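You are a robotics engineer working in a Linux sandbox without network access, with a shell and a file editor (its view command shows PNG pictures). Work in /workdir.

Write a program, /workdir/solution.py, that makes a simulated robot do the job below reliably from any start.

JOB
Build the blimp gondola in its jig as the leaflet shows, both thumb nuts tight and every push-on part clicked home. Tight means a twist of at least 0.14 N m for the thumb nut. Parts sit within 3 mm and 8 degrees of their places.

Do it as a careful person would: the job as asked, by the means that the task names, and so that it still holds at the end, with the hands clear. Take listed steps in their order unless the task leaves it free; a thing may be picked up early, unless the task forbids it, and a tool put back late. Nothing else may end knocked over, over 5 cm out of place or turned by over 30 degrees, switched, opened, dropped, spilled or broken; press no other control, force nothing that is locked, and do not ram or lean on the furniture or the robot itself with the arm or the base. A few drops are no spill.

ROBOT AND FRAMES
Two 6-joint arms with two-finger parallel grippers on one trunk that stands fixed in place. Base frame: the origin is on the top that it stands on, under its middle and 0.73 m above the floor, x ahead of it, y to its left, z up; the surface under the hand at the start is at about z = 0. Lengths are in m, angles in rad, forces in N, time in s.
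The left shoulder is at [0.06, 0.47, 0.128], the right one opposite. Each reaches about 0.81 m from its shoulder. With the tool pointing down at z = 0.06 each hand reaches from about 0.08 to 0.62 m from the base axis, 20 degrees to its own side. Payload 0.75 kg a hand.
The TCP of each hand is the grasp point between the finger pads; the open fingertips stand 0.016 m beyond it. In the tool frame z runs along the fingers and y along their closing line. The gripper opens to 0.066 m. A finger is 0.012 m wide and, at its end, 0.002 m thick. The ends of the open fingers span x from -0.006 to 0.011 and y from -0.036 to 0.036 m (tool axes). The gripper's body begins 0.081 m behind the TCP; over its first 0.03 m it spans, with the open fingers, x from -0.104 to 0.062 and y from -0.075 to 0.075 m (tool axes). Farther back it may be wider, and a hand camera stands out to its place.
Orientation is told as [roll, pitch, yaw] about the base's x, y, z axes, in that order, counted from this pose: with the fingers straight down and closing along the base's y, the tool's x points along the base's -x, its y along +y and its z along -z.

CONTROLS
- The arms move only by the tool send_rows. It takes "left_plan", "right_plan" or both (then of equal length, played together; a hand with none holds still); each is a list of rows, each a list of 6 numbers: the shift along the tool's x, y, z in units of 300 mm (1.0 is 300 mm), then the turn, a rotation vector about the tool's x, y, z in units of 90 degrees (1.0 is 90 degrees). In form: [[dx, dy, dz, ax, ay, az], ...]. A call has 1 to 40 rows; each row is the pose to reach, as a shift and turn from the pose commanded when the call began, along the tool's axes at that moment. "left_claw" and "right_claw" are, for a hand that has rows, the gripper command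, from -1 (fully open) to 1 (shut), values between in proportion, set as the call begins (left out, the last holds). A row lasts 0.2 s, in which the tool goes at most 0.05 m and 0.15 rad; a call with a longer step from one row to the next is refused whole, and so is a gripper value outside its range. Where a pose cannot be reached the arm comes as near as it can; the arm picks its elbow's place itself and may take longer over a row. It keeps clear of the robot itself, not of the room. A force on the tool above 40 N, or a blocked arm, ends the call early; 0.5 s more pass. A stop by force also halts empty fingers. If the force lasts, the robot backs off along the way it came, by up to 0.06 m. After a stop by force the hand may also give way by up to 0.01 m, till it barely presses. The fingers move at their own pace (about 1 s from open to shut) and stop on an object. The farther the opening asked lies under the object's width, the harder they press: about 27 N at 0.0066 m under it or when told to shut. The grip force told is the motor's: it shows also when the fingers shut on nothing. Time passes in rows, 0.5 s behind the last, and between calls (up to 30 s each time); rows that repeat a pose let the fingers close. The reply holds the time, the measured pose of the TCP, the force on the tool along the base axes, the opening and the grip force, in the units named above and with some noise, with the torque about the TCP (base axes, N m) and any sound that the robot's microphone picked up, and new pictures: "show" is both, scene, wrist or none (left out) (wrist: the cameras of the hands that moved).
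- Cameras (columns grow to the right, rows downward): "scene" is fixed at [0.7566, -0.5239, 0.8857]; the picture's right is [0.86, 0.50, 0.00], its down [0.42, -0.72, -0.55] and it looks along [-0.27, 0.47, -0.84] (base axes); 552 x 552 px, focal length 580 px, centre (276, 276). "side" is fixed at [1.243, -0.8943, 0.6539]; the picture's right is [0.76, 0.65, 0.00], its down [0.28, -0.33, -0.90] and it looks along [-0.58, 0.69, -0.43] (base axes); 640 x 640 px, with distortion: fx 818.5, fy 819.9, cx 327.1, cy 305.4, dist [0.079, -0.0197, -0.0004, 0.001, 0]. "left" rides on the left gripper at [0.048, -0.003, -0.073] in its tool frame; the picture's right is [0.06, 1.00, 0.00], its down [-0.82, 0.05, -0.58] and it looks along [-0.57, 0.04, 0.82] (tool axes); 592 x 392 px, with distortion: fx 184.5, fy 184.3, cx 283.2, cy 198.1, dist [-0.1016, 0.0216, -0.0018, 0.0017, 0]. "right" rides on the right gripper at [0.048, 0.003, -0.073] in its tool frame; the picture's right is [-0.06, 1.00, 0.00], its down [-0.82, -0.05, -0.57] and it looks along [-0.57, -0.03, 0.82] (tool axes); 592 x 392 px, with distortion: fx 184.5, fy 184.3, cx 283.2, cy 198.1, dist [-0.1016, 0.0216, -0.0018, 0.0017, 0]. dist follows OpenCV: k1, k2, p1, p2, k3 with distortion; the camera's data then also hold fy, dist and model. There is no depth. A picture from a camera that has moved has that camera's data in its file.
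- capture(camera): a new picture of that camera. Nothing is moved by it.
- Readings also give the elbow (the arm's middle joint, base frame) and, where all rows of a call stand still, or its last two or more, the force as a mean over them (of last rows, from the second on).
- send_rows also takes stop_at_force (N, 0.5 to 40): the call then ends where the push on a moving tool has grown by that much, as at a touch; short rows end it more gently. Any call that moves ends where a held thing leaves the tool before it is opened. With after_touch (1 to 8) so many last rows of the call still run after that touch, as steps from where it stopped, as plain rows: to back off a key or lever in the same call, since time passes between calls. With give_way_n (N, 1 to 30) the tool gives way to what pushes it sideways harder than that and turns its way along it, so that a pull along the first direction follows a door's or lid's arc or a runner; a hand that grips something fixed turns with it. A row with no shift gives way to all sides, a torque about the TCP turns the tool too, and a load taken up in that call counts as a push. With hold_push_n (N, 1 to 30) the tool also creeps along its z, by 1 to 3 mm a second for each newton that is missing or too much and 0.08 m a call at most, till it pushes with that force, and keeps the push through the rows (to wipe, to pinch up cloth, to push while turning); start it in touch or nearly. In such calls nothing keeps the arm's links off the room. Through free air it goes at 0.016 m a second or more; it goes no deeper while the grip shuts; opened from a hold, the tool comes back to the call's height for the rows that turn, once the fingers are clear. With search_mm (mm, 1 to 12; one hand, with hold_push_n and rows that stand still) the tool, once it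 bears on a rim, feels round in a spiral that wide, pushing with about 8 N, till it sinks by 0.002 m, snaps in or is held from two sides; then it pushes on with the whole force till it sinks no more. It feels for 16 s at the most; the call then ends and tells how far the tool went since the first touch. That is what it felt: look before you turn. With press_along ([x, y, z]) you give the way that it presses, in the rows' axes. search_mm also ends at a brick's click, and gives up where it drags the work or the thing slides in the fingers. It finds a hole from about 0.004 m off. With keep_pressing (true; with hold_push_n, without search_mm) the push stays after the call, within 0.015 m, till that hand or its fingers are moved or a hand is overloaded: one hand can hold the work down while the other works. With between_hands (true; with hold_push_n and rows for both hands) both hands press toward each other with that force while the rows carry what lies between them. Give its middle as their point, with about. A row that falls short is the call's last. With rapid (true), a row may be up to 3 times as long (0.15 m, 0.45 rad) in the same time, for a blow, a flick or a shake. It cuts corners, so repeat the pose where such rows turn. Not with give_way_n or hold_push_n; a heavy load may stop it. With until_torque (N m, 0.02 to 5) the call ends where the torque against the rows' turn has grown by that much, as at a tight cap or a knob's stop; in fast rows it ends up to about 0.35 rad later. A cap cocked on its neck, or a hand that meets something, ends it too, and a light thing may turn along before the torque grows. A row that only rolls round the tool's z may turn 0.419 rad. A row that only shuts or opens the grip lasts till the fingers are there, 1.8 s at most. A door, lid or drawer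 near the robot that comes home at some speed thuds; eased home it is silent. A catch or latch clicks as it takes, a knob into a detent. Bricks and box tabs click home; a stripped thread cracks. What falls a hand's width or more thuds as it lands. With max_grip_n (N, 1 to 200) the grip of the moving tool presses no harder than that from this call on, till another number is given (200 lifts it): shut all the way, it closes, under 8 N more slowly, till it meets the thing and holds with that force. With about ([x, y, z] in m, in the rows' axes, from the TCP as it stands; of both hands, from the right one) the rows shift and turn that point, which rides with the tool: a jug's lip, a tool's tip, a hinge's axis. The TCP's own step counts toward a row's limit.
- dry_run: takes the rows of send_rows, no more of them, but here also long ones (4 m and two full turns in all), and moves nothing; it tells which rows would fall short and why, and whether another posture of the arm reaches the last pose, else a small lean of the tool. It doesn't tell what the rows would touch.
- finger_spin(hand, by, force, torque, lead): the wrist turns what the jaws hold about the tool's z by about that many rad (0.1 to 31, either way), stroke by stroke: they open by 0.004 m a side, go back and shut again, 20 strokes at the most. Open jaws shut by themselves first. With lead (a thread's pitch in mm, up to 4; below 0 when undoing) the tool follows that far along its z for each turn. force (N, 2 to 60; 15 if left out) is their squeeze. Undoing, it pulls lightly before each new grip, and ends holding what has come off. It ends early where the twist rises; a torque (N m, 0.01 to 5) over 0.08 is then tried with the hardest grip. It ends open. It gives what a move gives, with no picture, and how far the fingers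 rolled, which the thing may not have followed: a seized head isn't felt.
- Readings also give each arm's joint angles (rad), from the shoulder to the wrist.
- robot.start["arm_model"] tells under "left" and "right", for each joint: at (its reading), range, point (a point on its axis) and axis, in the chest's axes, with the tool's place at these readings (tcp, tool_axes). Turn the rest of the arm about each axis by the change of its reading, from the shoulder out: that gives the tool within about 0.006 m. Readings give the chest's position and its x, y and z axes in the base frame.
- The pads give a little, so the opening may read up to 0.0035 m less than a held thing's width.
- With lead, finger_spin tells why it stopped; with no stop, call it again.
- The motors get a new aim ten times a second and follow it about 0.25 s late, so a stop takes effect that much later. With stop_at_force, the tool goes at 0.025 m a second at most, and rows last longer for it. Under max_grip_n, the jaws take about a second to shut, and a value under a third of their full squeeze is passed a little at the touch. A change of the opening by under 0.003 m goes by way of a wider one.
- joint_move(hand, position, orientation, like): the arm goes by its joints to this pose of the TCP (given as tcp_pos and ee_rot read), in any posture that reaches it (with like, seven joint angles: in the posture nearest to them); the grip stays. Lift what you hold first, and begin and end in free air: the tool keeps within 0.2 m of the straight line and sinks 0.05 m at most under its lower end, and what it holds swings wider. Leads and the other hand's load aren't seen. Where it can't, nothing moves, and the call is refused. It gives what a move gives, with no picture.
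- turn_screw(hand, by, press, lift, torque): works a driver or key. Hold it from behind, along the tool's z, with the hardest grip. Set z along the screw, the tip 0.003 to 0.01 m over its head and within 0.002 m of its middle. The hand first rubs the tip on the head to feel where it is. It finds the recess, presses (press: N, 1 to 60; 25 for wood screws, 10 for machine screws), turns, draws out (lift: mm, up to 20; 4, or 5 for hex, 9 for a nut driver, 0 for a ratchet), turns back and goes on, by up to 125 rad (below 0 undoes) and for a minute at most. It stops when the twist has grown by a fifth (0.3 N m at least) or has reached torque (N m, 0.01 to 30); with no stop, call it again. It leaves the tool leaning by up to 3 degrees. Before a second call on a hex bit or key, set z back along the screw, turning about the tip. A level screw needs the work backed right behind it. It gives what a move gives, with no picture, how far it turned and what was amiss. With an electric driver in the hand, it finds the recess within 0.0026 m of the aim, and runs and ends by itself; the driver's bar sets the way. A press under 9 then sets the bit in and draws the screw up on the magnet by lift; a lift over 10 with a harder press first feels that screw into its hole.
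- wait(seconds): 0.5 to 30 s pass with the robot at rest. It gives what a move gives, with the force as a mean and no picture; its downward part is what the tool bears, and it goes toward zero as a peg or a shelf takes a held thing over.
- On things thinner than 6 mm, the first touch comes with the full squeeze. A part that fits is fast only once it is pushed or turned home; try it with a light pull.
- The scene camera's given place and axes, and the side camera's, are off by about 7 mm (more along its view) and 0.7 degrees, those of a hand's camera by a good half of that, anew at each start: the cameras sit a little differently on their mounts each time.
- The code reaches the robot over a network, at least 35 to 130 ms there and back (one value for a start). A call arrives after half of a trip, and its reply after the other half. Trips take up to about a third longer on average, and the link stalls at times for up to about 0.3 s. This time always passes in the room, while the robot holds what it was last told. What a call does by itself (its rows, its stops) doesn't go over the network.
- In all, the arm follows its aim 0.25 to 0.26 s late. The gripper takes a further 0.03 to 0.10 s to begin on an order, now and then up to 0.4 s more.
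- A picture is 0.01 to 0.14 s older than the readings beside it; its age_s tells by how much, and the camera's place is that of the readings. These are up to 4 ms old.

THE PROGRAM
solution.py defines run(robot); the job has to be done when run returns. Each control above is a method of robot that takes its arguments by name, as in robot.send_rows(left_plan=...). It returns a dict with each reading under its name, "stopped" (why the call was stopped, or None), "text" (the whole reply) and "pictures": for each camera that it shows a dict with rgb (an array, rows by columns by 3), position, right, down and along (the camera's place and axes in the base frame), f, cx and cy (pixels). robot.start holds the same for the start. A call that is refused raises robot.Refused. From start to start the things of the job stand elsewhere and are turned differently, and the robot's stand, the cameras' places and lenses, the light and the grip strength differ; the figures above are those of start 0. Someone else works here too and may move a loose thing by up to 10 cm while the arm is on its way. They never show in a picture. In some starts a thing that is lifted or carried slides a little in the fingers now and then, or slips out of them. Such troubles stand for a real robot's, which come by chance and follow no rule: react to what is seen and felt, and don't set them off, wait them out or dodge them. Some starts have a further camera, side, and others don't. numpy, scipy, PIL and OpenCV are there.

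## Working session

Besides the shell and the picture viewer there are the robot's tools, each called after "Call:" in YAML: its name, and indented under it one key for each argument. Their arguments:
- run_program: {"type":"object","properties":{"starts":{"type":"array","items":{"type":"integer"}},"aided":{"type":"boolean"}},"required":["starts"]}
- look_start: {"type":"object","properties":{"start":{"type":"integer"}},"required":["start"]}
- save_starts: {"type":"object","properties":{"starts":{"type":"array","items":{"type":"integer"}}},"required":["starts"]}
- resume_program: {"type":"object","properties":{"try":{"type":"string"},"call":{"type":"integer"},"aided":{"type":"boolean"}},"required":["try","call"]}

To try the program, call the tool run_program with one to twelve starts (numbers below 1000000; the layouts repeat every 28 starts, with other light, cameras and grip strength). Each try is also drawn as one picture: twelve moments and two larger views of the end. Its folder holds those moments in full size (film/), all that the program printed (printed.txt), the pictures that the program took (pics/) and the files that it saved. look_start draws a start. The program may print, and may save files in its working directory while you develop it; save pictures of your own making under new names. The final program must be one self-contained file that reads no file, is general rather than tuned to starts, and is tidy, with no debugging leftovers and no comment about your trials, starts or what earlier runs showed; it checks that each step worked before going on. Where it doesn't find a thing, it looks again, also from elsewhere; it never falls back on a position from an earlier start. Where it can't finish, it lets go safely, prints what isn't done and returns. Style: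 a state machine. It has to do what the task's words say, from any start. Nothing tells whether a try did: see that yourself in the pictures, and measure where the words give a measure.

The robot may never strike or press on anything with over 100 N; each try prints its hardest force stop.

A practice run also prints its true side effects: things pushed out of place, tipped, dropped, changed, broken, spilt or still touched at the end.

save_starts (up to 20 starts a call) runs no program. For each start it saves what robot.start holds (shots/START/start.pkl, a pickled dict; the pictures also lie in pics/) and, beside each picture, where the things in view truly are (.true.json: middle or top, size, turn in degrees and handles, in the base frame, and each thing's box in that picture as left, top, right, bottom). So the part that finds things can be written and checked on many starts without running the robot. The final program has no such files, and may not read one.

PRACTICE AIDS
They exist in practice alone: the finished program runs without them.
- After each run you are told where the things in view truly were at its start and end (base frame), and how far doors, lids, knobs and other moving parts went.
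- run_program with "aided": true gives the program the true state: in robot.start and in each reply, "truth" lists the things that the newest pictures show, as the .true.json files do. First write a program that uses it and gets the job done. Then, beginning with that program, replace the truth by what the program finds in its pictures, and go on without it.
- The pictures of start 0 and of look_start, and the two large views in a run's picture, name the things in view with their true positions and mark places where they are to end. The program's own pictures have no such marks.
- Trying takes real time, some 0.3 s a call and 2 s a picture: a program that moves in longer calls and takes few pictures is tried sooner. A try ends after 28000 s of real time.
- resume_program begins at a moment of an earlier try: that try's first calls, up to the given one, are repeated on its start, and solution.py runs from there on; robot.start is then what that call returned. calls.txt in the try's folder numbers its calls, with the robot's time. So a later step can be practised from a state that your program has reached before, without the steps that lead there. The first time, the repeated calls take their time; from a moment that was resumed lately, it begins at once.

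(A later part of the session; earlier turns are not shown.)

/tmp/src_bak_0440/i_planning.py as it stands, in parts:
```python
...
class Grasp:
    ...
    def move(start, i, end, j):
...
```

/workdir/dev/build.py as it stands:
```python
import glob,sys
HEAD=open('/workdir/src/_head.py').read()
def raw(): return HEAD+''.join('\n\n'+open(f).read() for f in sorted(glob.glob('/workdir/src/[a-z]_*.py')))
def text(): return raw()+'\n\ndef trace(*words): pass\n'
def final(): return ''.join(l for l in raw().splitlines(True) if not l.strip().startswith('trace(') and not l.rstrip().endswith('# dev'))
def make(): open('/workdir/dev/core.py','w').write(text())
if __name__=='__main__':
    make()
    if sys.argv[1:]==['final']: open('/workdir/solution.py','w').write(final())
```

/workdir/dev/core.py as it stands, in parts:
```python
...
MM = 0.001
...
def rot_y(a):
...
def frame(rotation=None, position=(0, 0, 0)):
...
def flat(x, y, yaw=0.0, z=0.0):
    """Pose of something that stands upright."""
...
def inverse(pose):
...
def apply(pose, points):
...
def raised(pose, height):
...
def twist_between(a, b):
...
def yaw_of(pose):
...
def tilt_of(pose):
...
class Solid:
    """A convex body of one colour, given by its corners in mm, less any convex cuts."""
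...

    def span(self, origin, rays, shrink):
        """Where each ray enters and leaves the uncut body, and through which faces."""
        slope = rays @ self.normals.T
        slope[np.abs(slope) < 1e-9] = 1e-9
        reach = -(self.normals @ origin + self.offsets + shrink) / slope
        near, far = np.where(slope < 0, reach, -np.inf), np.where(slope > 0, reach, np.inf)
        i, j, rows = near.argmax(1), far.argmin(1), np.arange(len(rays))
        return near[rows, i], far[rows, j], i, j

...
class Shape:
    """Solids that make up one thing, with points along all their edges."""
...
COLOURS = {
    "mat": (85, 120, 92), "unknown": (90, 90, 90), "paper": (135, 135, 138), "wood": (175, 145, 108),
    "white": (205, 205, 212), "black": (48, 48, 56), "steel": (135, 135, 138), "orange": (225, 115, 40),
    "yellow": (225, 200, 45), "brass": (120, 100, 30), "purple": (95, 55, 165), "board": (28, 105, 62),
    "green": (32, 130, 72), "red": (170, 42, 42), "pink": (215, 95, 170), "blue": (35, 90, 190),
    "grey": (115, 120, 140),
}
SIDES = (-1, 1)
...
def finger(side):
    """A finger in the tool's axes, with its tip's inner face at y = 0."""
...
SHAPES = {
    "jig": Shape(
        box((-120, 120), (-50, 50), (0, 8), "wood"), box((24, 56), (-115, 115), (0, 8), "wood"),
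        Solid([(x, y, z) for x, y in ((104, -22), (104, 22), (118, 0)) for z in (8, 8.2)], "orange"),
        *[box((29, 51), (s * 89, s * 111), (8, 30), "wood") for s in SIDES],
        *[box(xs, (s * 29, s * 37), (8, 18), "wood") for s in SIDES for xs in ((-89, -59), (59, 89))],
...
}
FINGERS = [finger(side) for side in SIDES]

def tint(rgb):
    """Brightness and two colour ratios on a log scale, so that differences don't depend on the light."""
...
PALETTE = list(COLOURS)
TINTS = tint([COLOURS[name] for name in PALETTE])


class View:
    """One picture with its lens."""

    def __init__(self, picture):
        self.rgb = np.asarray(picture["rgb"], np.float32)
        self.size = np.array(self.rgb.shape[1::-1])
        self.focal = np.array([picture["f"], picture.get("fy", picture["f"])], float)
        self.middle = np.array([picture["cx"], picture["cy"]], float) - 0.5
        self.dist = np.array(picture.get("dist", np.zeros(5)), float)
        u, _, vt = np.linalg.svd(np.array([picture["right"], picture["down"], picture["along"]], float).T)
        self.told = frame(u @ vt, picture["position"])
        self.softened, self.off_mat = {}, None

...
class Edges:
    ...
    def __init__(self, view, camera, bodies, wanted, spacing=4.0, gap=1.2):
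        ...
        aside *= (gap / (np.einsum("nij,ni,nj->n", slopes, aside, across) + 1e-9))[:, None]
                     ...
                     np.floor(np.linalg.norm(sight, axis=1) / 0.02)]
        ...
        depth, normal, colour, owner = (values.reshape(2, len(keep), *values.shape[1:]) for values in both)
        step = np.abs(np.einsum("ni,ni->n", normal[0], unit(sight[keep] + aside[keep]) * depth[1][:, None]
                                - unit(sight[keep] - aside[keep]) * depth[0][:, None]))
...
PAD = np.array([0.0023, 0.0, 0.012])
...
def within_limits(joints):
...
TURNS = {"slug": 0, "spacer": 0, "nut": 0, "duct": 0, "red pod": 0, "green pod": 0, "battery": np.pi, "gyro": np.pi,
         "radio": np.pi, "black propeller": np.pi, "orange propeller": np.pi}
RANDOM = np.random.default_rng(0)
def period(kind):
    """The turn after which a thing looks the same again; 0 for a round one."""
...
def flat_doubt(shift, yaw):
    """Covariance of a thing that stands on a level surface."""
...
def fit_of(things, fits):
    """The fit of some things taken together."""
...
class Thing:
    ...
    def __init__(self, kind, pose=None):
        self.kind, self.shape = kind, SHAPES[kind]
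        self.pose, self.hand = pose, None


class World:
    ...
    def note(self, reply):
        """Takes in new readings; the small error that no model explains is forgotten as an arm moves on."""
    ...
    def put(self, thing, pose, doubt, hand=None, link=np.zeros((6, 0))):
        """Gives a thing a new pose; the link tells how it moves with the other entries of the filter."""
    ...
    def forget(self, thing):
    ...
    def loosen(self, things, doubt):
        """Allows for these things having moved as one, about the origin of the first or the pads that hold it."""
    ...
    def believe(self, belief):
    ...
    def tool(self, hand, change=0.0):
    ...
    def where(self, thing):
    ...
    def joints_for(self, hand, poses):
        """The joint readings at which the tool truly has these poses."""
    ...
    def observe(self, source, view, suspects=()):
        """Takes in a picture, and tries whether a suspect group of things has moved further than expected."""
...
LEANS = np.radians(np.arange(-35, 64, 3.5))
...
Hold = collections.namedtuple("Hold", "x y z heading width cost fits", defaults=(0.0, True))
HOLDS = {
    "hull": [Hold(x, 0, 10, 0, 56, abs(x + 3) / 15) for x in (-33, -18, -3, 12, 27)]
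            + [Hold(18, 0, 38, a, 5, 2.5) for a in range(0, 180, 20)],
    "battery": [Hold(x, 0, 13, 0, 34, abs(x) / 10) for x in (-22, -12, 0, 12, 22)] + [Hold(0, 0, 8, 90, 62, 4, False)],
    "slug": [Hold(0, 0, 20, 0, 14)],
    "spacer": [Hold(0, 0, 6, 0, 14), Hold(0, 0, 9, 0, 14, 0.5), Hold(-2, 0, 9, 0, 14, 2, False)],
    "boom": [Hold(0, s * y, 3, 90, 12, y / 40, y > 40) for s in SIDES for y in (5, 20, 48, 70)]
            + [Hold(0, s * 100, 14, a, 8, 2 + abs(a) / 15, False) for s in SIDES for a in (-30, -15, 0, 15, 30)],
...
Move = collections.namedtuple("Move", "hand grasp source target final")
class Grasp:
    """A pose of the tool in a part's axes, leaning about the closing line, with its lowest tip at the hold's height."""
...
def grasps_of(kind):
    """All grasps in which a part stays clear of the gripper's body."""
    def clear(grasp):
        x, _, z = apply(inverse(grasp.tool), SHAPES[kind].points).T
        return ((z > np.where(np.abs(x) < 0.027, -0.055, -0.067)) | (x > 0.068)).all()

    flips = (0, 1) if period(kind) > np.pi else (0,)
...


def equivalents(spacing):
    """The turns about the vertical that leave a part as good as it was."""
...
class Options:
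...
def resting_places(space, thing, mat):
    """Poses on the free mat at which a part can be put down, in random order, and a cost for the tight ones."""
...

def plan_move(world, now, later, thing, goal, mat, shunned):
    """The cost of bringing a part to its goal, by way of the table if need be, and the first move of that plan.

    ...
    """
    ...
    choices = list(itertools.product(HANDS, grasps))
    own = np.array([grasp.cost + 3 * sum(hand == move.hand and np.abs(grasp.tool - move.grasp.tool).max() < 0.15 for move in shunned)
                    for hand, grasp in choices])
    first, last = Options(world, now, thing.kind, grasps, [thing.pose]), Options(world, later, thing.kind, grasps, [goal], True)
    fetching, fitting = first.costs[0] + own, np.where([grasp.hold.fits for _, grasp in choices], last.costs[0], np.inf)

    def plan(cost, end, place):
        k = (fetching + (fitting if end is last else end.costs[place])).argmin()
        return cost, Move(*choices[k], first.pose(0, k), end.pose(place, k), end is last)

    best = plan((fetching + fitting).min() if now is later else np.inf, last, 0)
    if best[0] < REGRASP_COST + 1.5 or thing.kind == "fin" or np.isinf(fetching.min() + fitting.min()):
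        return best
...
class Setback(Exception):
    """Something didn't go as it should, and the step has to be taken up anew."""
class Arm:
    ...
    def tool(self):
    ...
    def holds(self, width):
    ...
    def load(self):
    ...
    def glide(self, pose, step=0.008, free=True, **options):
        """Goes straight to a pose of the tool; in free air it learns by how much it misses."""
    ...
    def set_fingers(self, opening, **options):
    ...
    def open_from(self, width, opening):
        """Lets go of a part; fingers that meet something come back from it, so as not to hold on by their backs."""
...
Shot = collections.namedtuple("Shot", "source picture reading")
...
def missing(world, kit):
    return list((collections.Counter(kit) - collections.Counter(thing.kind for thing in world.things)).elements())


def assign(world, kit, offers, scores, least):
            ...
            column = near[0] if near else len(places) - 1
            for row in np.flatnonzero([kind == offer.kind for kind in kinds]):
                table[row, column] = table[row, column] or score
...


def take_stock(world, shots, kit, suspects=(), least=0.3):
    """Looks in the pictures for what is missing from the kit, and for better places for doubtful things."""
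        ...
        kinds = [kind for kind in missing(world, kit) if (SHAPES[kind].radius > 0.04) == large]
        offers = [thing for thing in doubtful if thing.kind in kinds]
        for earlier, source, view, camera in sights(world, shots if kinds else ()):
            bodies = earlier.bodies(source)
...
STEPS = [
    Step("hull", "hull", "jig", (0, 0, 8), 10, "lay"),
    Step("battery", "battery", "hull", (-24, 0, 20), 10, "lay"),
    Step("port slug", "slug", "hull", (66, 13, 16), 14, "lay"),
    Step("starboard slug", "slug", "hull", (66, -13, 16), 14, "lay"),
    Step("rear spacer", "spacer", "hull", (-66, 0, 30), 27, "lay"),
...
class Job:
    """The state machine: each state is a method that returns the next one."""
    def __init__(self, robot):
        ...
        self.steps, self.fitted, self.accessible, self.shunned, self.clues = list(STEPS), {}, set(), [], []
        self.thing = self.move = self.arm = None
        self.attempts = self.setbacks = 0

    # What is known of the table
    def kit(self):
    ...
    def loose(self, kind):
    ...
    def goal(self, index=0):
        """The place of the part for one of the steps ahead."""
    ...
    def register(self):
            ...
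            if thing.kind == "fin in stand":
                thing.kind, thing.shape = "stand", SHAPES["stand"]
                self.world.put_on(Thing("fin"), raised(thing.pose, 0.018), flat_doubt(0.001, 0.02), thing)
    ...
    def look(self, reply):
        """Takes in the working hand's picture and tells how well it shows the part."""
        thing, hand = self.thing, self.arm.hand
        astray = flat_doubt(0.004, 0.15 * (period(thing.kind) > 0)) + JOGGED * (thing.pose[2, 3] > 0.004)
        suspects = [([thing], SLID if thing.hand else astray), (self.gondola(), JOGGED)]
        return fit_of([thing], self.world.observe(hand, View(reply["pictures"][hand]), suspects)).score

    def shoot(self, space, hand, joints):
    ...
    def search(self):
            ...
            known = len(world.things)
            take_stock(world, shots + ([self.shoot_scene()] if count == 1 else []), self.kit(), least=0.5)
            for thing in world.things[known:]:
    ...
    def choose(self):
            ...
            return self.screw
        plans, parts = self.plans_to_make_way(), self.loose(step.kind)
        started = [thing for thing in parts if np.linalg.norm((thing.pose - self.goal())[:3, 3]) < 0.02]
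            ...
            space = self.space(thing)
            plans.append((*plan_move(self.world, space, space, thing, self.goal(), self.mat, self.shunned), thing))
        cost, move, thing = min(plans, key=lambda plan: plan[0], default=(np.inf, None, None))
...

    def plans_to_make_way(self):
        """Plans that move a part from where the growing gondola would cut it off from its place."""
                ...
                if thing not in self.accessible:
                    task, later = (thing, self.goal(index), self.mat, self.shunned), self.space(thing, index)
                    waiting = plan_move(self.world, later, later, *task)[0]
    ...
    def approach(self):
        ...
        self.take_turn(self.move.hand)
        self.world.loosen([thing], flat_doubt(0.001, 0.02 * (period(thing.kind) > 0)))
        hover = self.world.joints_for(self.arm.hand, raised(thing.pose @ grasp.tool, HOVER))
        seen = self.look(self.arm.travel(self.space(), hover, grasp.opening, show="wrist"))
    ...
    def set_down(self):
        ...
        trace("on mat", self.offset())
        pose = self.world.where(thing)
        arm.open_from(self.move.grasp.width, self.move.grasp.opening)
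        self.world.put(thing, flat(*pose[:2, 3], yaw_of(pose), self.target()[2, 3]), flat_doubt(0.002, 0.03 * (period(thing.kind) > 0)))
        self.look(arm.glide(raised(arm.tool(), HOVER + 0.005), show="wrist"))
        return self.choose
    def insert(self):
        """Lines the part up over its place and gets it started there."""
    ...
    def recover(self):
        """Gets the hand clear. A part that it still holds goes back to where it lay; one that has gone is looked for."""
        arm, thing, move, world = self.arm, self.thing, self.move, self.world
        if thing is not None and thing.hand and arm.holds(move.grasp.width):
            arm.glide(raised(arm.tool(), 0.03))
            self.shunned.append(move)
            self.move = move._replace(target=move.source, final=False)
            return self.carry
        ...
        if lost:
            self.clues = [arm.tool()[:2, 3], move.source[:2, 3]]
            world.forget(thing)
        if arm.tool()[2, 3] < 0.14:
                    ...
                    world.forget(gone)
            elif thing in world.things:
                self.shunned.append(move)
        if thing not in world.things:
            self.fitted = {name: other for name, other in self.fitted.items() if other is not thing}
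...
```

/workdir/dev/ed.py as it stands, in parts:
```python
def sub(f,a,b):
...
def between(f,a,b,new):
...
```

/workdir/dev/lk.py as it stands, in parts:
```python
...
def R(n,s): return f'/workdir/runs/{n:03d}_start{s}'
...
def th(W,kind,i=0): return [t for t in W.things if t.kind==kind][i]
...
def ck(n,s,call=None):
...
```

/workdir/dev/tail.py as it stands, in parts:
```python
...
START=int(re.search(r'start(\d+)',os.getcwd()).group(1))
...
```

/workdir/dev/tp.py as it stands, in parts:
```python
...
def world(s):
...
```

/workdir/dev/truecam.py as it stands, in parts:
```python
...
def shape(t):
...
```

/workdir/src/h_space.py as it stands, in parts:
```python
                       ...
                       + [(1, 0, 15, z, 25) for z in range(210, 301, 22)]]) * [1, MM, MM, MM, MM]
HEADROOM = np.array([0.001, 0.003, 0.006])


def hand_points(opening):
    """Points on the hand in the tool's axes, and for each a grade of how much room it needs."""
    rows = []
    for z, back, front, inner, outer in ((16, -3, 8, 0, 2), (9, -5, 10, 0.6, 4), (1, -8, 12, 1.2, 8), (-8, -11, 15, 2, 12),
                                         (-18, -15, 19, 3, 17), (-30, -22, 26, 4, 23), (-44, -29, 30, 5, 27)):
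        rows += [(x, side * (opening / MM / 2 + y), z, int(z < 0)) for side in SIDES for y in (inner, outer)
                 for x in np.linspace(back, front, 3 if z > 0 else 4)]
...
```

View /workdir/dev/v/a.png

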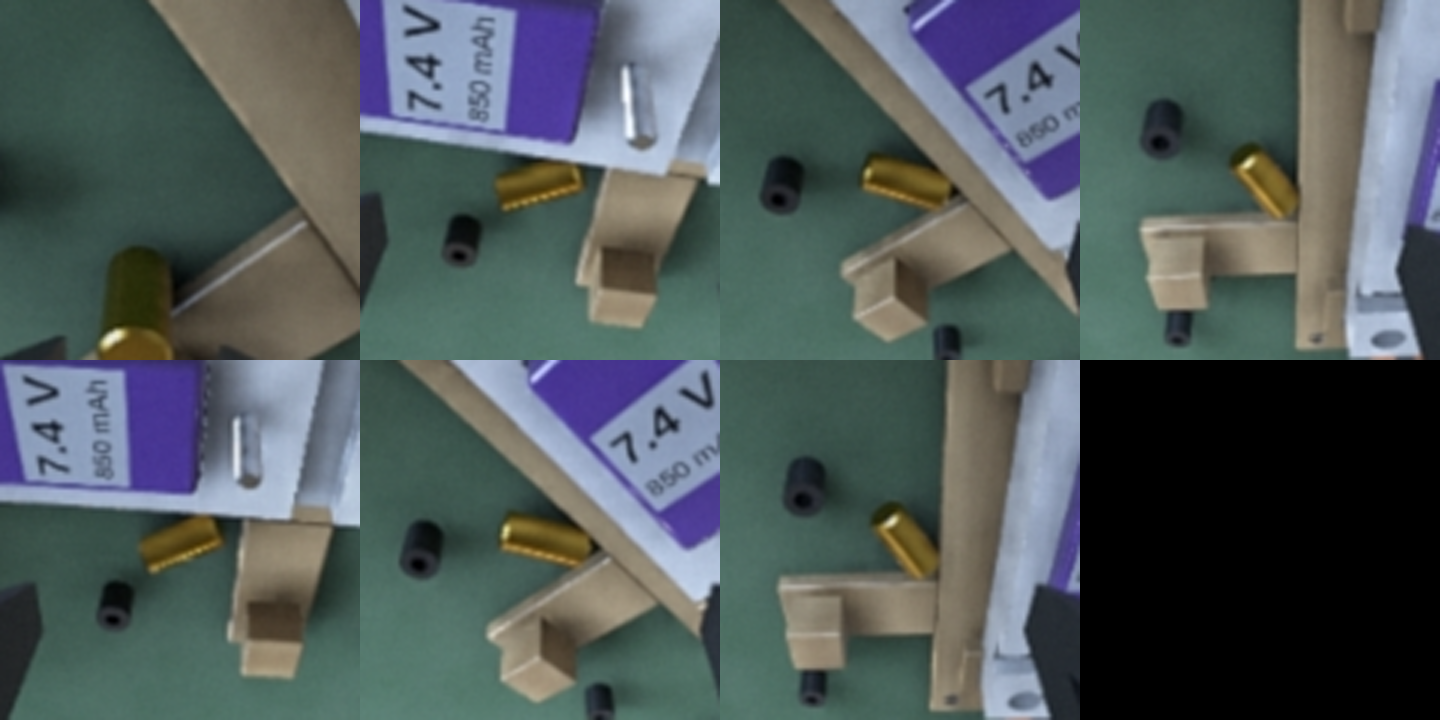

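```bash
cd /workdir; cp -r src /workdir/dev/v/src_034; cd dev; cat ed.py; cat > /tmp/e1.py <<'E'
import sys;sys.path.insert(0,'/workdir/dev')
from ed import *
# glare
sub('c_shapes','''    "grey": (115, 120, 140),''','''    "grey": (115, 120, 140), "glare": (160, 185, 180),''')
sub('d_vision','''TINTS = tint([COLOURS[name] for name in PALETTE])
''','''TINTS = tint([COLOURS[name] for name in PALETTE])
GLOSSY = [PALETTE.index(name) for name in ("board", "black")]
''')
sub('d_vision','''    """One picture with its lens."""

    def __init__(self, picture):
        self.rgb = np.asarray(picture["rgb"], np.float32)''','''    """One picture with its lens; with glare, the tops of glossy things are taken to mirror the light."""

    def __init__(self, picture, glare=False):
        self.rgb, self.glare = np.asarray(picture["rgb"], np.float32), glare''')
sub('d_vision','''        step = np.abs(np.einsum("ni,ni->n", normal[0]''','''        colour[view.glare & np.isin(colour, GLOSSY) & (normal[..., 2] > 0.9)] = PALETTE.index("glare")
        step = np.abs(np.einsum("ni,ni->n", normal[0]''')
sub('m_job','''        thing, hand = self.thing, self.arm.hand
        astray''','''        world, thing, hand = self.world, self.thing, self.arm.hand
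        astray''')
sub('m_job','''        return fit_of([thing], self.world.observe(hand, View(reply["pictures"][hand]), suspects)).score
''','''        before, readings = world.belief(), []
        for glare in (False, True):
            world.believe(before)
            fits = world.observe(hand, View(reply["pictures"][hand], glare), suspects)
            readings.append((fit_of([thing], fits).score, world.belief()))
            if readings[0][0] > 0.3 or not any(PALETTE.index(solid.colour) in GLOSSY for solid in thing.shape.solids):
                break
        score, belief = max(readings, key=lambda reading: reading[0])
        world.believe(belief)
        return score
''')
# shunning
sub('i_planning','''    own = np.array([grasp.cost + 3 * sum(''','''    shunned = [move for move in shunned if any(np.linalg.norm((end - thing.pose)[:3, 3]) < 0.015 for end in (move.source, move.target))]
    own = np.array([grasp.cost + 3 * sum(''')
sub('m_job','''        arm, thing, move, world = self.arm, self.thing, self.move, self.world
        if thing is not None and thing.hand and arm.holds(move.grasp.width):
            arm.glide(raised(arm.tool(), 0.03))
            self.shunned.append(move)
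''','''        arm, thing, move, world = self.arm, self.thing, self.move, self.world
        self.shunned += [move] if move else []
        if thing is not None and thing.hand and arm.holds(move.grasp.width):
            arm.glide(raised(arm.tool(), 0.03))
''')
sub('m_job','''            elif thing in world.things:
                self.shunned.append(move)
''','')
# propeller yaw
sub('m_job','''        self.world.loosen([thing], flat_doubt(0.001, 0.02 * (period(thing.kind) > 0)))
''','''        self.world.loosen([thing], flat_doubt(0.001, 0.15 if "propeller" in thing.kind else 0.02 * (period(thing.kind) > 0)))
''')
# pinch
sub('i_planning','''    """All grasps in which a part stays clear of the gripper's body."""
    def clear(grasp):
        x, _, z = apply(inverse(grasp.tool), SHAPES[kind].points).T
        return ((z > np.where(np.abs(x) < 0.027, -0.055, -0.067)) | (x > 0.068)).all()
''','''    """All grasps in which a part stays clear of the gripper's body, and the fingers close on nothing but the hold."""
    def clear(grasp):
        x, y, z = apply(inverse(grasp.tool), SHAPES[kind].points).T / MM
        back, front, inner = (np.interp(z, FINGER_OUTLINE[::-1, 0], FINGER_OUTLINE[::-1, k]) for k in (1, 2, 3))
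        pinched = (z < 16) & (x > back) & (x < front) & (np.abs(y) > grasp.hold.width / 2 + inner + 1.2)
        return not pinched.any() and ((z > np.where(np.abs(x) < 27, -55, -67)) | (x > 68)).all()
''')
sub('h_space','''HEADROOM = np.array([0.001, 0.003, 0.006])
''','''HEADROOM = np.array([0.001, 0.003, 0.006])
# Sections through a finger in mm: z, then x of its back and front, then y of its inner and outer face.
FINGER_OUTLINE = np.array([(16, -3, 8, 0, 2), (9, -5, 10, 0.6, 4), (1, -8, 12, 1.2, 8), (-8, -11, 15, 2, 12),
                           (-18, -15, 19, 3, 17), (-30, -22, 26, 4, 23), (-44, -29, 30, 5, 27)])
''')
between('h_space','''    for z, back, front, inner, outer in ((16''','''        rows += [(x, side * (opening''','''    for z, back, front, inner, outer in FINGER_OUTLINE:
''')
# lying parts
sub('b_solids','''    def span(self, origin, rays, shrink):''','''    def moved(self, pose):
        return Solid(apply(pose, self.corners) / MM, self.colour, [cut.moved(pose) for cut in self.cuts])

    def span(self, origin, rays, shrink):''')
sub('c_shapes','''FINGERS = [finger(side) for side in SIDES]''','''# A round part that has toppled counts as a kind of its own: what it is when upright, and how it lies in its new axes.
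TOPPLED = {"lying " + kind: (kind, frame(rot_y(np.pi / 2), (-SHAPES[kind].centre[2], 0, SHAPES[kind].high[0])))
           for kind in ("slug", "spacer")}
SHAPES.update({name: Shape(*[solid.moved(pose) for solid in SHAPES[kind].solids]) for name, (kind, pose) in TOPPLED.items()})
FINGERS = [finger(side) for side in SIDES]


def upright(kind):
    return TOPPLED[kind][0] if kind in TOPPLED else kind''')
sub('f_finding','''"orange propeller": np.pi}''','''"orange propeller": np.pi, "lying slug": np.pi, "lying spacer": np.pi}''')
sub('i_planning','''    "boom": [Hold(0, s * y''','''    "lying slug": [Hold(x, 0, 2, 0, 14, abs(x) / 12) for x in (-11, -6, 0, 6, 11)] + [Hold(0, 0, 2, 90, 30, 2, False)],
    "lying spacer": [Hold(0, 0, 2, 0, 14), Hold(0, 0, 2, 90, 16, 2, False)],
    "boom": [Hold(0, s * y''')
sub('i_planning','''def plan_move(world, now, later, thing, goal, mat, shunned):
    """The cost of bringing a part to its goal, by way''','''def standing_places(space, thing, mat):
    """Poses on the free mat in which a toppled part stands upright again."""
    roomiest = sorted(resting_places(space, thing, mat), key=lambda place: place[3])[:300]
    return [flat(x, y, 2 * yaw) @ inverse(TOPPLED[thing.kind][1]) for x, y, yaw, _ in roomiest]


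def plan_move(world, now, later, thing, goals, mat, shunned):
    """The cost of bringing a part to one of its goals, by way''')
sub('i_planning','''grasps, [goal], True)''','''grasps, goals, True)''')
sub('i_planning','''for _, grasp in choices], last.costs[0], np.inf)''','''for _, grasp in choices], last.costs.min(0), np.inf)''')
sub('i_planning','''    def plan(cost, end, place):
        k = (fetching + (fitting if end is last else end.costs[place])).argmin()
        return cost, Move(*choices[k], first.pose(0, k), end.pose(place, k), end is last)

    best = plan((fetching + fitting).min() if now is later else np.inf, last, 0)
''','''    def plan(cost, end, place=None):
        k = (fetching + (fitting if end is last else end.costs[place])).argmin()
        target = end.pose(last.costs[:, k].argmin() if end is last else place, k)
        return cost, Move(*choices[k], first.pose(0, k), target, end is last and thing.kind not in TOPPLED)

    best = plan((fetching + fitting).min() if now is later else np.inf, last)
''')
sub('k_stock','''collections.Counter(thing.kind for thing in world.things)''','''collections.Counter(upright(thing.kind) for thing in world.things)''')
sub('k_stock','''np.flatnonzero([kind == offer.kind for kind in kinds])''','''np.flatnonzero([kind == upright(offer.kind) for kind in kinds])''')
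sub('k_stock','''def take_stock(world, shots, kit, suspects=(), least=0.3):''','''def take_stock(world, shots, kit, suspects=(), least=0.3, toppled=()):''')
sub('k_stock','''        offers = [thing for thing in doubtful if thing.kind in kinds]
''','''        kinds += [kind for kind in toppled if upright(kind) in kinds]
        offers = [thing for thing in doubtful if thing.kind in kinds]
''')
sub('m_job','''self.kit(), least=0.5)''','''self.kit(), least=0.5, toppled=TOPPLED)''')
sub('m_job','''        plans, parts = self.plans_to_make_way(), self.loose(step.kind)''','''        plans, parts = self.plans_to_stand_up() or self.plans_to_make_way(), self.loose(step.kind)''')
sub('m_job','''space, space, thing, self.goal(), self.mat''','''space, space, thing, [self.goal()], self.mat''')
sub('m_job','''(thing, self.goal(index), self.mat, self.shunned)''','''(thing, [self.goal(index)], self.mat, self.shunned)''')
sub('m_job','''    def plans_to_make_way(self):''','''    def plans_to_stand_up(self):
        """Plans that set a toppled part upright."""
        spaces = {thing: self.space(thing) for thing in self.world.things if thing.kind in TOPPLED}
        return [(*plan_move(self.world, space, space, thing, standing_places(space, thing, self.mat), self.mat, self.shunned), thing)
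                for thing, space in spaces.items()]

    def plans_to_make_way(self):''')
sub('m_job','''        pose = self.world.where(thing)
        arm.open_from(self.move.grasp.width, self.move.grasp.opening)
        self.world.put(thing, flat(*pose[:2, 3], yaw_of(pose), self.target()[2, 3]), flat_doubt(0.002, 0.03 * (period(thing.kind) > 0)))
''','''        held = self.world.where(thing)
        pose = flat(*held[:2, 3], yaw_of(held), self.target()[2, 3])
        arm.open_from(self.move.grasp.width, self.move.grasp.opening)
        if tilt_of(held) > 1:
            pose = flat(*apply(held, thing.shape.centre)[:2])
            thing.become(upright(thing.kind))
        self.world.put(thing, pose, flat_doubt(0.002, 0.03 * (period(thing.kind) > 0)))
''')
sub('g_world','''        self.kind, self.shape = kind, SHAPES[kind]
        self.pose, self.hand = pose, None
''','''        self.become(kind)
        self.pose, self.hand = pose, None

    def become(self, kind):
        self.kind, self.shape = kind, SHAPES[kind]
''')
sub('m_job','''thing.kind, thing.shape = "stand", SHAPES["stand"]''','''thing.become("stand")''')
E
python3 /tmp/e1.py; python3 build.py; sed -n 8,28p ../src/h_space.py; cat tp.py
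```

```text
def sub(f,a,b):
    f='/workdir/src/'+f;s=open(f).read();assert s.count(a)==1,(f,a,s.count(a));open(f,'w').write(s.replace(a,b))
def between(f,a,b,new):
    f='/workdir/src/'+f;s=open(f).read();assert s.count(a)==1,(f,a);i=s.index(a);j=s.index(b,i);open(f,'w').write(s[:i]+new+s[j:])
                       + [(1, 0, np.interp(z, (50, 120), (28, 12)), z, np.interp(z, (50, 120), (22, 15))) for z in range(0, 200, 20)]
                       + [(1, 0, 15, z, 25) for z in range(210, 301, 22)]]) * [1, MM, MM, MM, MM]
HEADROOM = np.array([0.001, 0.003, 0.006])


def hand_points(opening):
    """Points on the hand in the tool's axes, and for each a grade of how much room it needs."""
    rows = []
    for z, back, front, inner, outer in ((16, -3, 8, 0, 2), (9, -5, 10, 0.6, 4), (1, -8, 12, 1.2, 8), (-8, -11, 15, 2, 12),
                                         (-18, -15, 19, 3, 17), (-30, -22, 26, 4, 23), (-44, -29, 30, 5, 27)):
        rows += [(x, side * (opening / MM / 2 + y), z, int(z < 0)) for side in SIDES for y in (inner, outer)
                 for x in np.linspace(back, front, 3 if z > 0 else 4)]
    rows += [(x, y, z, 2) for x, z in ((-22, -60), (0, -60), (22, -60)) for y in range(-80, 81, 16)]
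    rows += [(x, y, z, 2) for x, z in ((40, -72), (62, -72), (62, -95)) for y in (-10, 0, 10)]
    rows += [(x, y, z, 2) for x, z in ((-50, -85), (-80, -82), (-107, -88), (-112, -130)) for y in (-24, -8, 8, 24)]
    rows += [(x, y, z, 2) for x in (-35, 35) for y in (-45, 0, 45) for z in (-100, -140, -190)]
    rows = np.array(rows)
    return rows[:, :3] * MM, rows[:, 3].astype(int)


def arm_points(hand, joints):
from sv import *
import time,sys,resource
LAY=pickle.load(open('lay.pkl','rb'))
def world(s):
    L,lf,cam=LAY[s];st=pickle.load(open(f'../shots/{s}/start.pkl','rb'))
    class Rb: start=st
    job=Job(Rb);W=job.world;W.leaflet=lf
    for k,P in L:
        if k=='fin in stand':
            W.put(Thing('stand'),P,np.eye(6));W.put(Thing('fin'),raised(P,.018),np.eye(6))
        else: W.put(Thing(k),P,np.eye(6))
    job.fitted['jig']=[t for t in W.things if t.kind=='jig'][0]
    job.mat[:]=True;job.mat[:,730:]=False;job.mat[:150]=False
    return job
def rehearse(job,verbose=False):
    out=[];n=0
    while job.steps:
        step=job.steps[0]
        if not job.loose(step.kind):
            out.append(step.name+':none');t=Thing(step.kind);job.world.put(t,job.goal(),np.eye(6));job.fitted[step.name]=t;job.steps.pop(0);continue
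        try: job.choose()
        except Setback as e:
            out.append('**'+step.name+' FAIL**');t=job.loose(step.kind)[0];t.pose=job.goal();job.fitted[step.name]=t;job.steps.pop(0);continue
        m=job.move;t=job.thing;t.pose=m.target;n+=1
        d=f"{t.kind[:7]}{'' if m.final else '~'}{'!' if t.kind!=step.kind else ''} {m.hand[0]}{round(np.degrees(m.grasp.lean))}"+(' stud' if m.grasp.hold.width==5 else '')
        if verbose or not m.final or abs(m.grasp.lean)>.8 or 'stud' in d: out.append(d)
        if m.final:
            job.fitted[step.name]=t
            if step.finish=='screw':
                c,h,g,y=plan_strokes(job.world,job.space(t),t.pose)
                if c>4 or verbose: out.append(f'strokes {c:.1f} {h[0]}{round(np.degrees(g.lean))} n{len(y)}')
            job.steps.pop(0)
        if n>45: out.append('LOOP');break
    return n,out
if __name__=='__main__':
    for s in [int(a) for a in sys.argv[1:]]:
        t0=time.time();n,out=rehearse(world(s));print(s,round(time.time()-t0),'s',n,'moves:',' | '.join(out),flush=True)
    print(resource.getrusage(0).ru_maxrss/1e3)Traceback (most recent call last):
  File "/tmp/e1.py", line 4, in <module>
    sub('c_shapes','''    "grey": (115, 120, 140),''','''    "grey": (115, 120, 140), "glare": (160, 185, 180),''')
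    ~~~^^^^^^^^^^^^^^^^^^^^^^^^^^^^^^^^^^^^^^^^^^^^^^^^^^^^^^^^^^^^^^^^^^^^^^^^^^^^^^^^^^^^^^^^^^^^^^^^^^^^^^^^^^^^
  File "/workdir/dev/ed.py", line 2, in sub
    f='/workdir/src/'+f;s=open(f).read();assert s.count(a)==1,(f,a,s.count(a));open(f,'w').write(s.replace(a,b))
                          ~~~~^^^
FileNotFoundError: [Errno 2] No such file or directory: '/workdir/src/c_shapes'
```

```bash
cd /workdir/dev; sed -i "s#f='/workdir/src/'+f;#f='/workdir/src/'+f.removesuffix('.py')+'.py';#" ed.py; python3 /tmp/e1.py; python3 build.py; export OMP_NUM_THREADS=1 OPENBLAS_NUM_THREADS=1; python3 - <<'E'
from lk import *
import importlib.util,collections
for k in HOLDS:
    new=grasps_of(k)
    flips=(0,1) if period(k)>np.pi else (0,)
    leans = LEANS if len(HOLDS[k]) * len(equivalents(period(k))) < 10 else LEANS[::2]
    def old(g):
        x, _, z = apply(inverse(g.tool), SHAPES[k].points).T
        return ((z > np.where(np.abs(x) < 0.027, -0.055, -0.067)) | (x > 0.068)).all()
    o=[g for g in (Grasp(h,f,l) for h in HOLDS[k] for f in flips for l in leans) if old(g)]
    gone=collections.defaultdict(list)
    for g in o:
        if not any(np.allclose(g.tool,n.tool) for n in new): gone[g.hold[:4]].append(round(np.degrees(g.lean)))
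    print(k,len(o),len(new),dict(gone))
# glare test
class A: pass
for s,c in ((61,184),(61,186),(61,205),(39,227),(39,226),(43,222),(39,655)):
    out=[]
    for glare in (False,True):
        W,src,pic=harness.load(glob.glob(R(34,s)+f'/looks/{c:04d}_*')[0]);t=th(W,'board');p=W.where(t)
        f=W.observe(src,View(pic,glare));out+=[round(f[t].score,2),twist_between(p,W.where(t))[2:]*[57,1e3,1e3,1e3]]
    print(s,c,*out)
E
```

```text
hull 382 346 {(18, 0, 38, 40): [56], (18, 0, 38, 60): [49, 56, 63], (18, 0, 38, 80): [7, 14, 21, 28, 35, 42, 49, 56, 63, -35, -28, -21, -14, -7], (18, 0, 38, 100): [-35, -28, -21, -14, -7, 7, 14, 21, 28, 35, 42, 49, 56, 63], (18, 0, 38, 120): [49, 56, 63], (18, 0, 38, 140): [56]}
battery 90 90 {}
slug 15 15 {}
spacer 45 45 {}
lying slug 90 90 {}
lying spacer 58 58 {}
boom 494 390 {(0, -20, 3, 90): [7, 14, 21, 28, 35, 42, 49, 56, -35, -28, -21, -14, -7], (0, -48, 3, 90): [63, 35, 42, 49], (0, -70, 3, 90): [49, 56, 63], (0, 20, 3, 90): [-35, -28, -21, -14, -7, 7, 14, 21, 28, 35, 42, 49, 56], (0, 48, 3, 90): [35, 42, 49, 63], (0, 70, 3, 90): [49, 56, 63], (0, -100, 14, -15): [63], (0, -100, 14, 0): [-35, -28, -21, -14, -7, 0, 7, 14, 21, 28, 35, 42, 49, 56, 63, -35, -28, -21, -14, -7, 0, 7, 14, 21, 28, 35, 42, 49, 56, 63], (0, -100, 14, 15): [63], (0, 100, 14, -15): [63], (0, 100, 14, 0): [-35, -28, -21, -14, -7, 0, 7, 14, 21, 28, 35, 42, 49, 56, 63, -35, -28, -21, -14, -7, 0, 7, 14, 21, 28, 35, 42, 49, 56, 63], (0, 100, 14, 15): [63]}
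board 232 230 {(0, 0, 4, 90): [63, 63]}
nut 45 45 {}
fin 232 232 {}
camera 348 348 {}
gyro 58 58 {}
green pod 30 30 {}
duct 30 30 {}
black propeller 180 180 {}
radio 58 58 {}
red pod 30 30 {}
orange propeller 180 180 {}
61 184 0.07 [-0. -0.  0.  0.] 0.42 [-0.18  0.07  0.24 -0.  ]
61 186 0.09 [-0. -0.  0.  0.] 0.4 [-0.14  0.13 -0.02  0.  ]
61 205 0.07 [0. 0. 0. 0.] 0.42 [ 0.31 -0.2  -0.29 -0.  ]
39 227 0.12 [-0.03 -0.2  -0.32  0.  ] 0.34 [-0.01 -0.17 -0.45  0.  ]
39 226 0.19 [-0.08  0.12  0.15 -0.  ] 0.33 [-0.07  0.12  0.19 -0.  ]
43 222 0.2 [ 0.03  0.01 -0.   -0.  ] 0.2 [ 0.04 -0.02  0.01 -0.  ]
39 655 0.12 [-0.01 -0.    0.    0.  ] 0.31 [-0.01 -0.    0.01  0.02]
```

```bash
cd /workdir/dev; python3 - <<'E'
from ed import *
sub('i_planning','''        back, front, inner = (np.interp(z, FINGER_OUTLINE[::-1, 0], FINGER_OUTLINE[::-1, k]) for k in (1, 2, 3))
        pinched = (z < 16) & (x > back) & (x < front) & (np.abs(y) > grasp.hold.width / 2 + inner + 1.2)
''','''        back, front, inner, outer = (np.interp(-z, -FINGER_OUTLINE[:, 0], column) for column in FINGER_OUTLINE.T[1:])
        beside = np.abs(y) - grasp.hold.width / 2
        pinched = (z < 16) & (x > back) & (x < front) & (beside > inner + 1.5) & (beside < outer + 7)
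''')
E
python3 build.py; export OMP_NUM_THREADS=1 OPENBLAS_NUM_THREADS=1; python3 - <<'E'
from lk import *
import importlib.util,collections
for k in ('hull','boom','board'):
    new=grasps_of(k)
    flips=(0,1) if period(k)>np.pi else (0,)
    leans = LEANS if len(HOLDS[k]) * len(equivalents(period(k))) < 10 else LEANS[::2]
    def old(g):
        x, _, z = apply(inverse(g.tool), SHAPES[k].points).T
        return ((z > np.where(np.abs(x) < 0.027, -0.055, -0.067)) | (x > 0.068)).all()
    o=[g for g in (Grasp(h,f,l) for h in HOLDS[k] for f in flips for l in leans) if old(g)]
    gone=collections.defaultdict(list)
    for g in o:
        if not any(np.allclose(g.tool,n.tool) for n in new): gone[g.hold[:4]].append(round(np.degrees(g.lean)))
    print(k,len(o),len(new),dict(gone))
E
cd ../runs; for f in 034*/log.txt; do awk '/=== plan/{b=($0~/ boom [0-9]/); if(b)p=$0} b&&/claw=1.0/{print FILENAME, substr(p,1,75), $(NF-1), $NF; b=0}' $f; done
```

```text
hull 382 382 {}
boom 494 454 {(0, -20, 3, 90): [7, 14, 21, 28, 35, 42, 49, 56, -35, -28, -21, -14, -7], (0, -48, 3, 90): [63, 35, 42, 49], (0, -70, 3, 90): [49, 56, 63], (0, 20, 3, 90): [-35, -28, -21, -14, -7, 7, 14, 21, 28, 35, 42, 49, 56], (0, 48, 3, 90): [35, 42, 49, 63], (0, 70, 3, 90): [49, 56, 63]}
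board 232 230 {(0, 0, 4, 90): [63, 63]}
034_start34/log.txt [140 372s] === plan boom boom 8.8 left (0, -100, 14, 0) 42 [651.14  16.68]  6.5 30.5
034_start34/log.txt [153 416s] === plan boom boom 1.6 left (0, 48, 3, 90) 7 [401.58 442.91] [52 10.9 30.1
034_start36/log.txt [162 474s] === plan boom boom 9.3 right (0, 48, 3, 90) 35 [637.93  -0.58] [ 10.9 26.9
034_start36/log.txt [175 509s] === plan boom boom 3.2 right (0, -48, 3, 90) 35 [ 481.2  -161.41 10.9 26.9
034_start39/log.txt [177 483s] === plan boom boom 6.8 left (0, -100, 14, 0) 14 [638.33 140.63]  6.4 31.4
034_start39/log.txt [191 519s] === plan boom boom 1.4 left (0, 48, 3, 90) 14 [440.34 380.37] [5 11.0 31.0
034_start40/log.txt [139 355s] === plan boom boom 7.8 left (0, -70, 3, 90) 35 [669.63  72.32] [ 11.0 21.5
034_start40/log.txt [154 400s] === plan boom boom 1.5 left (0, 48, 3, 90) 14 [279.69 438.13] [5 11.0 22.4
034_start41/log.txt [137 339s] === plan boom boom 8.0 left (0, 100, 14, 0) 35 [670.32  64.52] [ 6.5 32.8
034_start41/log.txt [150 380s] === plan boom boom 1.5 left (0, 48, 3, 90) 7 [319.98 440.82] [51 10.9 32.6
034_start42/log.txt [159 421s] === plan boom boom 6.8 left (0, -100, 14, 0) 14 [664.23 183.68]  6.7 22.4
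034_start42/log.txt [172 454s] === plan boom boom 1.5 left (0, 48, 3, 90) 14 [559.23 399.98] [5 11.1 21.9
034_start43/log.txt [149 395s] === plan boom boom 6.0 right (0, -70, 3, 90) 56 [622.04   6.92]  19.2 33.5
034_start43/log.txt [156 419s] === plan boom boom 8.5 left (0, 100, 14, -15) 28 [622.45   8.54] 6.8 32.3
034_start43/log.txt [170 464s] === plan boom boom 8.0 left (0, 100, 14, 0) 35 [643.55  41.67] [ 6.2 32.7
034_start43/log.txt [185 505s] === plan boom boom 1.5 left (0, 48, 3, 90) 14 [380.25 339.3 ] [5 10.8 33.0
034_start45/log.txt [161 424s] === plan boom boom 8.2 left (0, 100, 14, 0) 35 [673.83  51.93] [ 6.3 30.8
034_start45/log.txt [173 457s] === plan boom boom 1.3 left (0, 48, 3, 90) 7 [360.78 439.09] [52 10.8 31.4
034_start48/log.txt [181 493s] === plan boom boom 7.6 left (0, 100, 14, 0) 28 [644.66  52.14] [ 6.5 25.4
034_start48/log.txt [194 529s] === plan boom boom 1.5 left (0, 48, 3, 90) 7 [320.69 380.68] [52 11.0 24.7
034_start61/log.txt [140 375s] === plan boom boom 7.9 left (0, 100, 14, 0) 35 [679.11 117.08] [ 6.5 33.3
034_start61/log.txt [153 416s] === plan boom boom 1.5 left (0, 48, 3, 90) 14 [639.08 199.08] [5 10.8 33.3
034_start74/log.txt [150 397s] === plan boom boom 3.2 right (0, -48, 3, 90) 35 [ 647.11 -105.2  11.1 25.7
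```

```bash
cd /workdir/dev; sed -i 's/(beside > inner + 1.5)/(beside > inner + 2)/' ../src/i_planning.py; python3 build.py; export OMP_NUM_THREADS=1 OPENBLAS_NUM_THREADS=1; cat > /tmp/t2.py <<'E'
import sys;sys.path.insert(0,'/workdir/dev')
from lk import *
import time
print(len(grasps_of('boom')))
job,_=ck(34,38,89);W=job.world;job.steps=STEPS[len(STEPS)-len(job.steps):]
print(_,missing(W,job.kit()),job.clues)
shots=[]
for c in (90,91,92):
    w,src,pic=harness.load(glob.glob(R(34,38)+f'/looks/{c:04d}_*')[0]);W.note(w.reading);W.observe(src,View(pic));shots.append(Shot(src,pic,w.reading))
import core
oa=core.assign
def asg(world,kit,offers,scores,least):
    for o,s in zip(offers,scores): print(o.kind,o.pose[:2,3]*1e3,round(np.degrees(yaw_of(o.pose))),s)
    oa(world,kit,offers,scores,least)
core.assign=asg
t0=time.time();take_stock(W,shots,job.kit(),least=.5,toppled=TOPPLED);print(time.time()-t0,missing(W,job.kit()))
t0=time.time();p=job.plans_to_stand_up();print(time.time()-t0)
for c,m,t in p: print(c,m.hand,m.grasp.hold,np.degrees(m.grasp.lean),m.source,m.target,m.final,sep='\n')
# upright spacers taken as lying?
for i in (0,1):
    t=th(W,'spacer',0);W.forget(t);print('spacer at',t.pose[:2,3]*1e3)
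    take_stock(W,shots,job.kit(),least=.5,toppled=TOPPLED)
E
python3 /tmp/t2.py
```

```text
460Traceback (most recent call last):
  File "/tmp/t2.py", line 5, in <module>
    job,_=ck(34,38,89);W=job.world;job.steps=STEPS[len(STEPS)-len(job.steps):]
    ^^^^^
TypeError: cannot unpack non-iterable Job object
```

```bash
cd /workdir/dev; export OMP_NUM_THREADS=1 OPENBLAS_NUM_THREADS=1; sed -i 's/job,_=ck(34,38,89)/job=ck(34,38,89);_=0/' /tmp/t2.py; python3 /tmp/t2.py
```

```text
460
0 ['slug'] [array([0.5 , 0.03]), array([0.5 , 0.03])]
lying slug [486.81  48.48] 36 0.839264709760647
slug [479.7  61.2] 0 0.1404249370098114
lying slug [485.9  48.5] 40 0.8250518226623536
lying slug [487.08  48.75] 32 0.8407629480901754
slug [477.57  50.44] 0 0.21523362512771899
1.050098180770874 []
6.3740270137786865
11.447913310634066
right
Hold(x=-6, y=0, z=2, heading=0, width=14, cost=0.5, fits=True)
42.0
[[ 0.85 -0.53  0.    0.49]
 [ 0.53  0.85  0.    0.05]
 [ 0.    0.    1.    0.  ]
 [ 0.    0.    0.    1.  ]]
[[ 0.    0.    1.    0.25]
 [-0.    1.   -0.   -0.32]
 [-1.   -0.    0.    0.01]
 [ 0.    0.    0.    1.  ]]
False
spacer at [459.87  13.67]
lying spacer [460.25  12.62] 85 0.5739432626300388
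lying spacer [711.17 130.37] -11 0.4388551289035428
spacer [460.38  14.4 ] 0 0.6794463022645697
lying spacer [460.84  13.02] 118 0.5845655614421481
spacer [459.94  14.27] 0 0.6798526878867831
lying spacer [461.14  13.56] -13 0.5728925459606703
spacer [460.04  13.69] 0 0.6872489494435927
spacer at [579.33   0.46]
lying spacer [581.29  -0.33] 119 0.6253331710894903
lying spacer [708.31 127.22] 144 0.3557581907173373
spacer [580.65   1.19] 0 0.7046099126338958
lying spacer [581.37  -0.79] -32 0.7012582399628379
spacer [578.91   1.5 ] 0 0.7039669379591942
lying spacer [579.91   0.09] -7 0.6479502799081021
spacer [577.52   0.9 ] 0 0.6818450113474313
```

```bash
cd /workdir/dev; python3 - <<'E'
from ed import *
sub('m_job','''self.kit(), least=0.5, toppled=TOPPLED)''','''self.kit(), least=0.5, toppled=self.may_lie)''')
sub('m_job','''        self.thing = self.move = self.arm = None
        self.attempts''','''        self.thing = self.move = self.arm = None
        self.may_lie = ["lying slug"]
        self.attempts''')
sub('m_job','''            self.clues = [arm.tool()[:2, 3], move.source[:2, 3]]
''','''            self.clues, self.may_lie = [arm.tool()[:2, 3], move.source[:2, 3]], list(TOPPLED)
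''')
E
cat > xdrop.py <<'E'

def SETUP(job):
    todo={'slug':1,'spacer':1};rng=np.random.default_rng(START);old=Job.grip
    def grip(self):
        nxt=old(self);k=self.thing.kind
        if todo.get(k):
            todo[k]-=1;a=self.arm;T=a.tool();ang=rng.uniform(.3,.7)*(1 if self.move.grasp.lean>.3 else -1)
            P=T@frame(None,PAD)@frame(rot_y(ang))@frame(None,-PAD)
            if within_limits(self.world.joints_for(a.hand,P)): a.glide(P)
            a.set_fingers(self.move.grasp.opening);a.set_fingers(0.0);note('TEST DROP',k,round(np.degrees(ang)))
            raise Setback('test drop')
        return nxt
    grip.__name__='grip';Job.grip=grip
E
python3 mk.py until=boom xdrop.py
```

```text
(no output)
```

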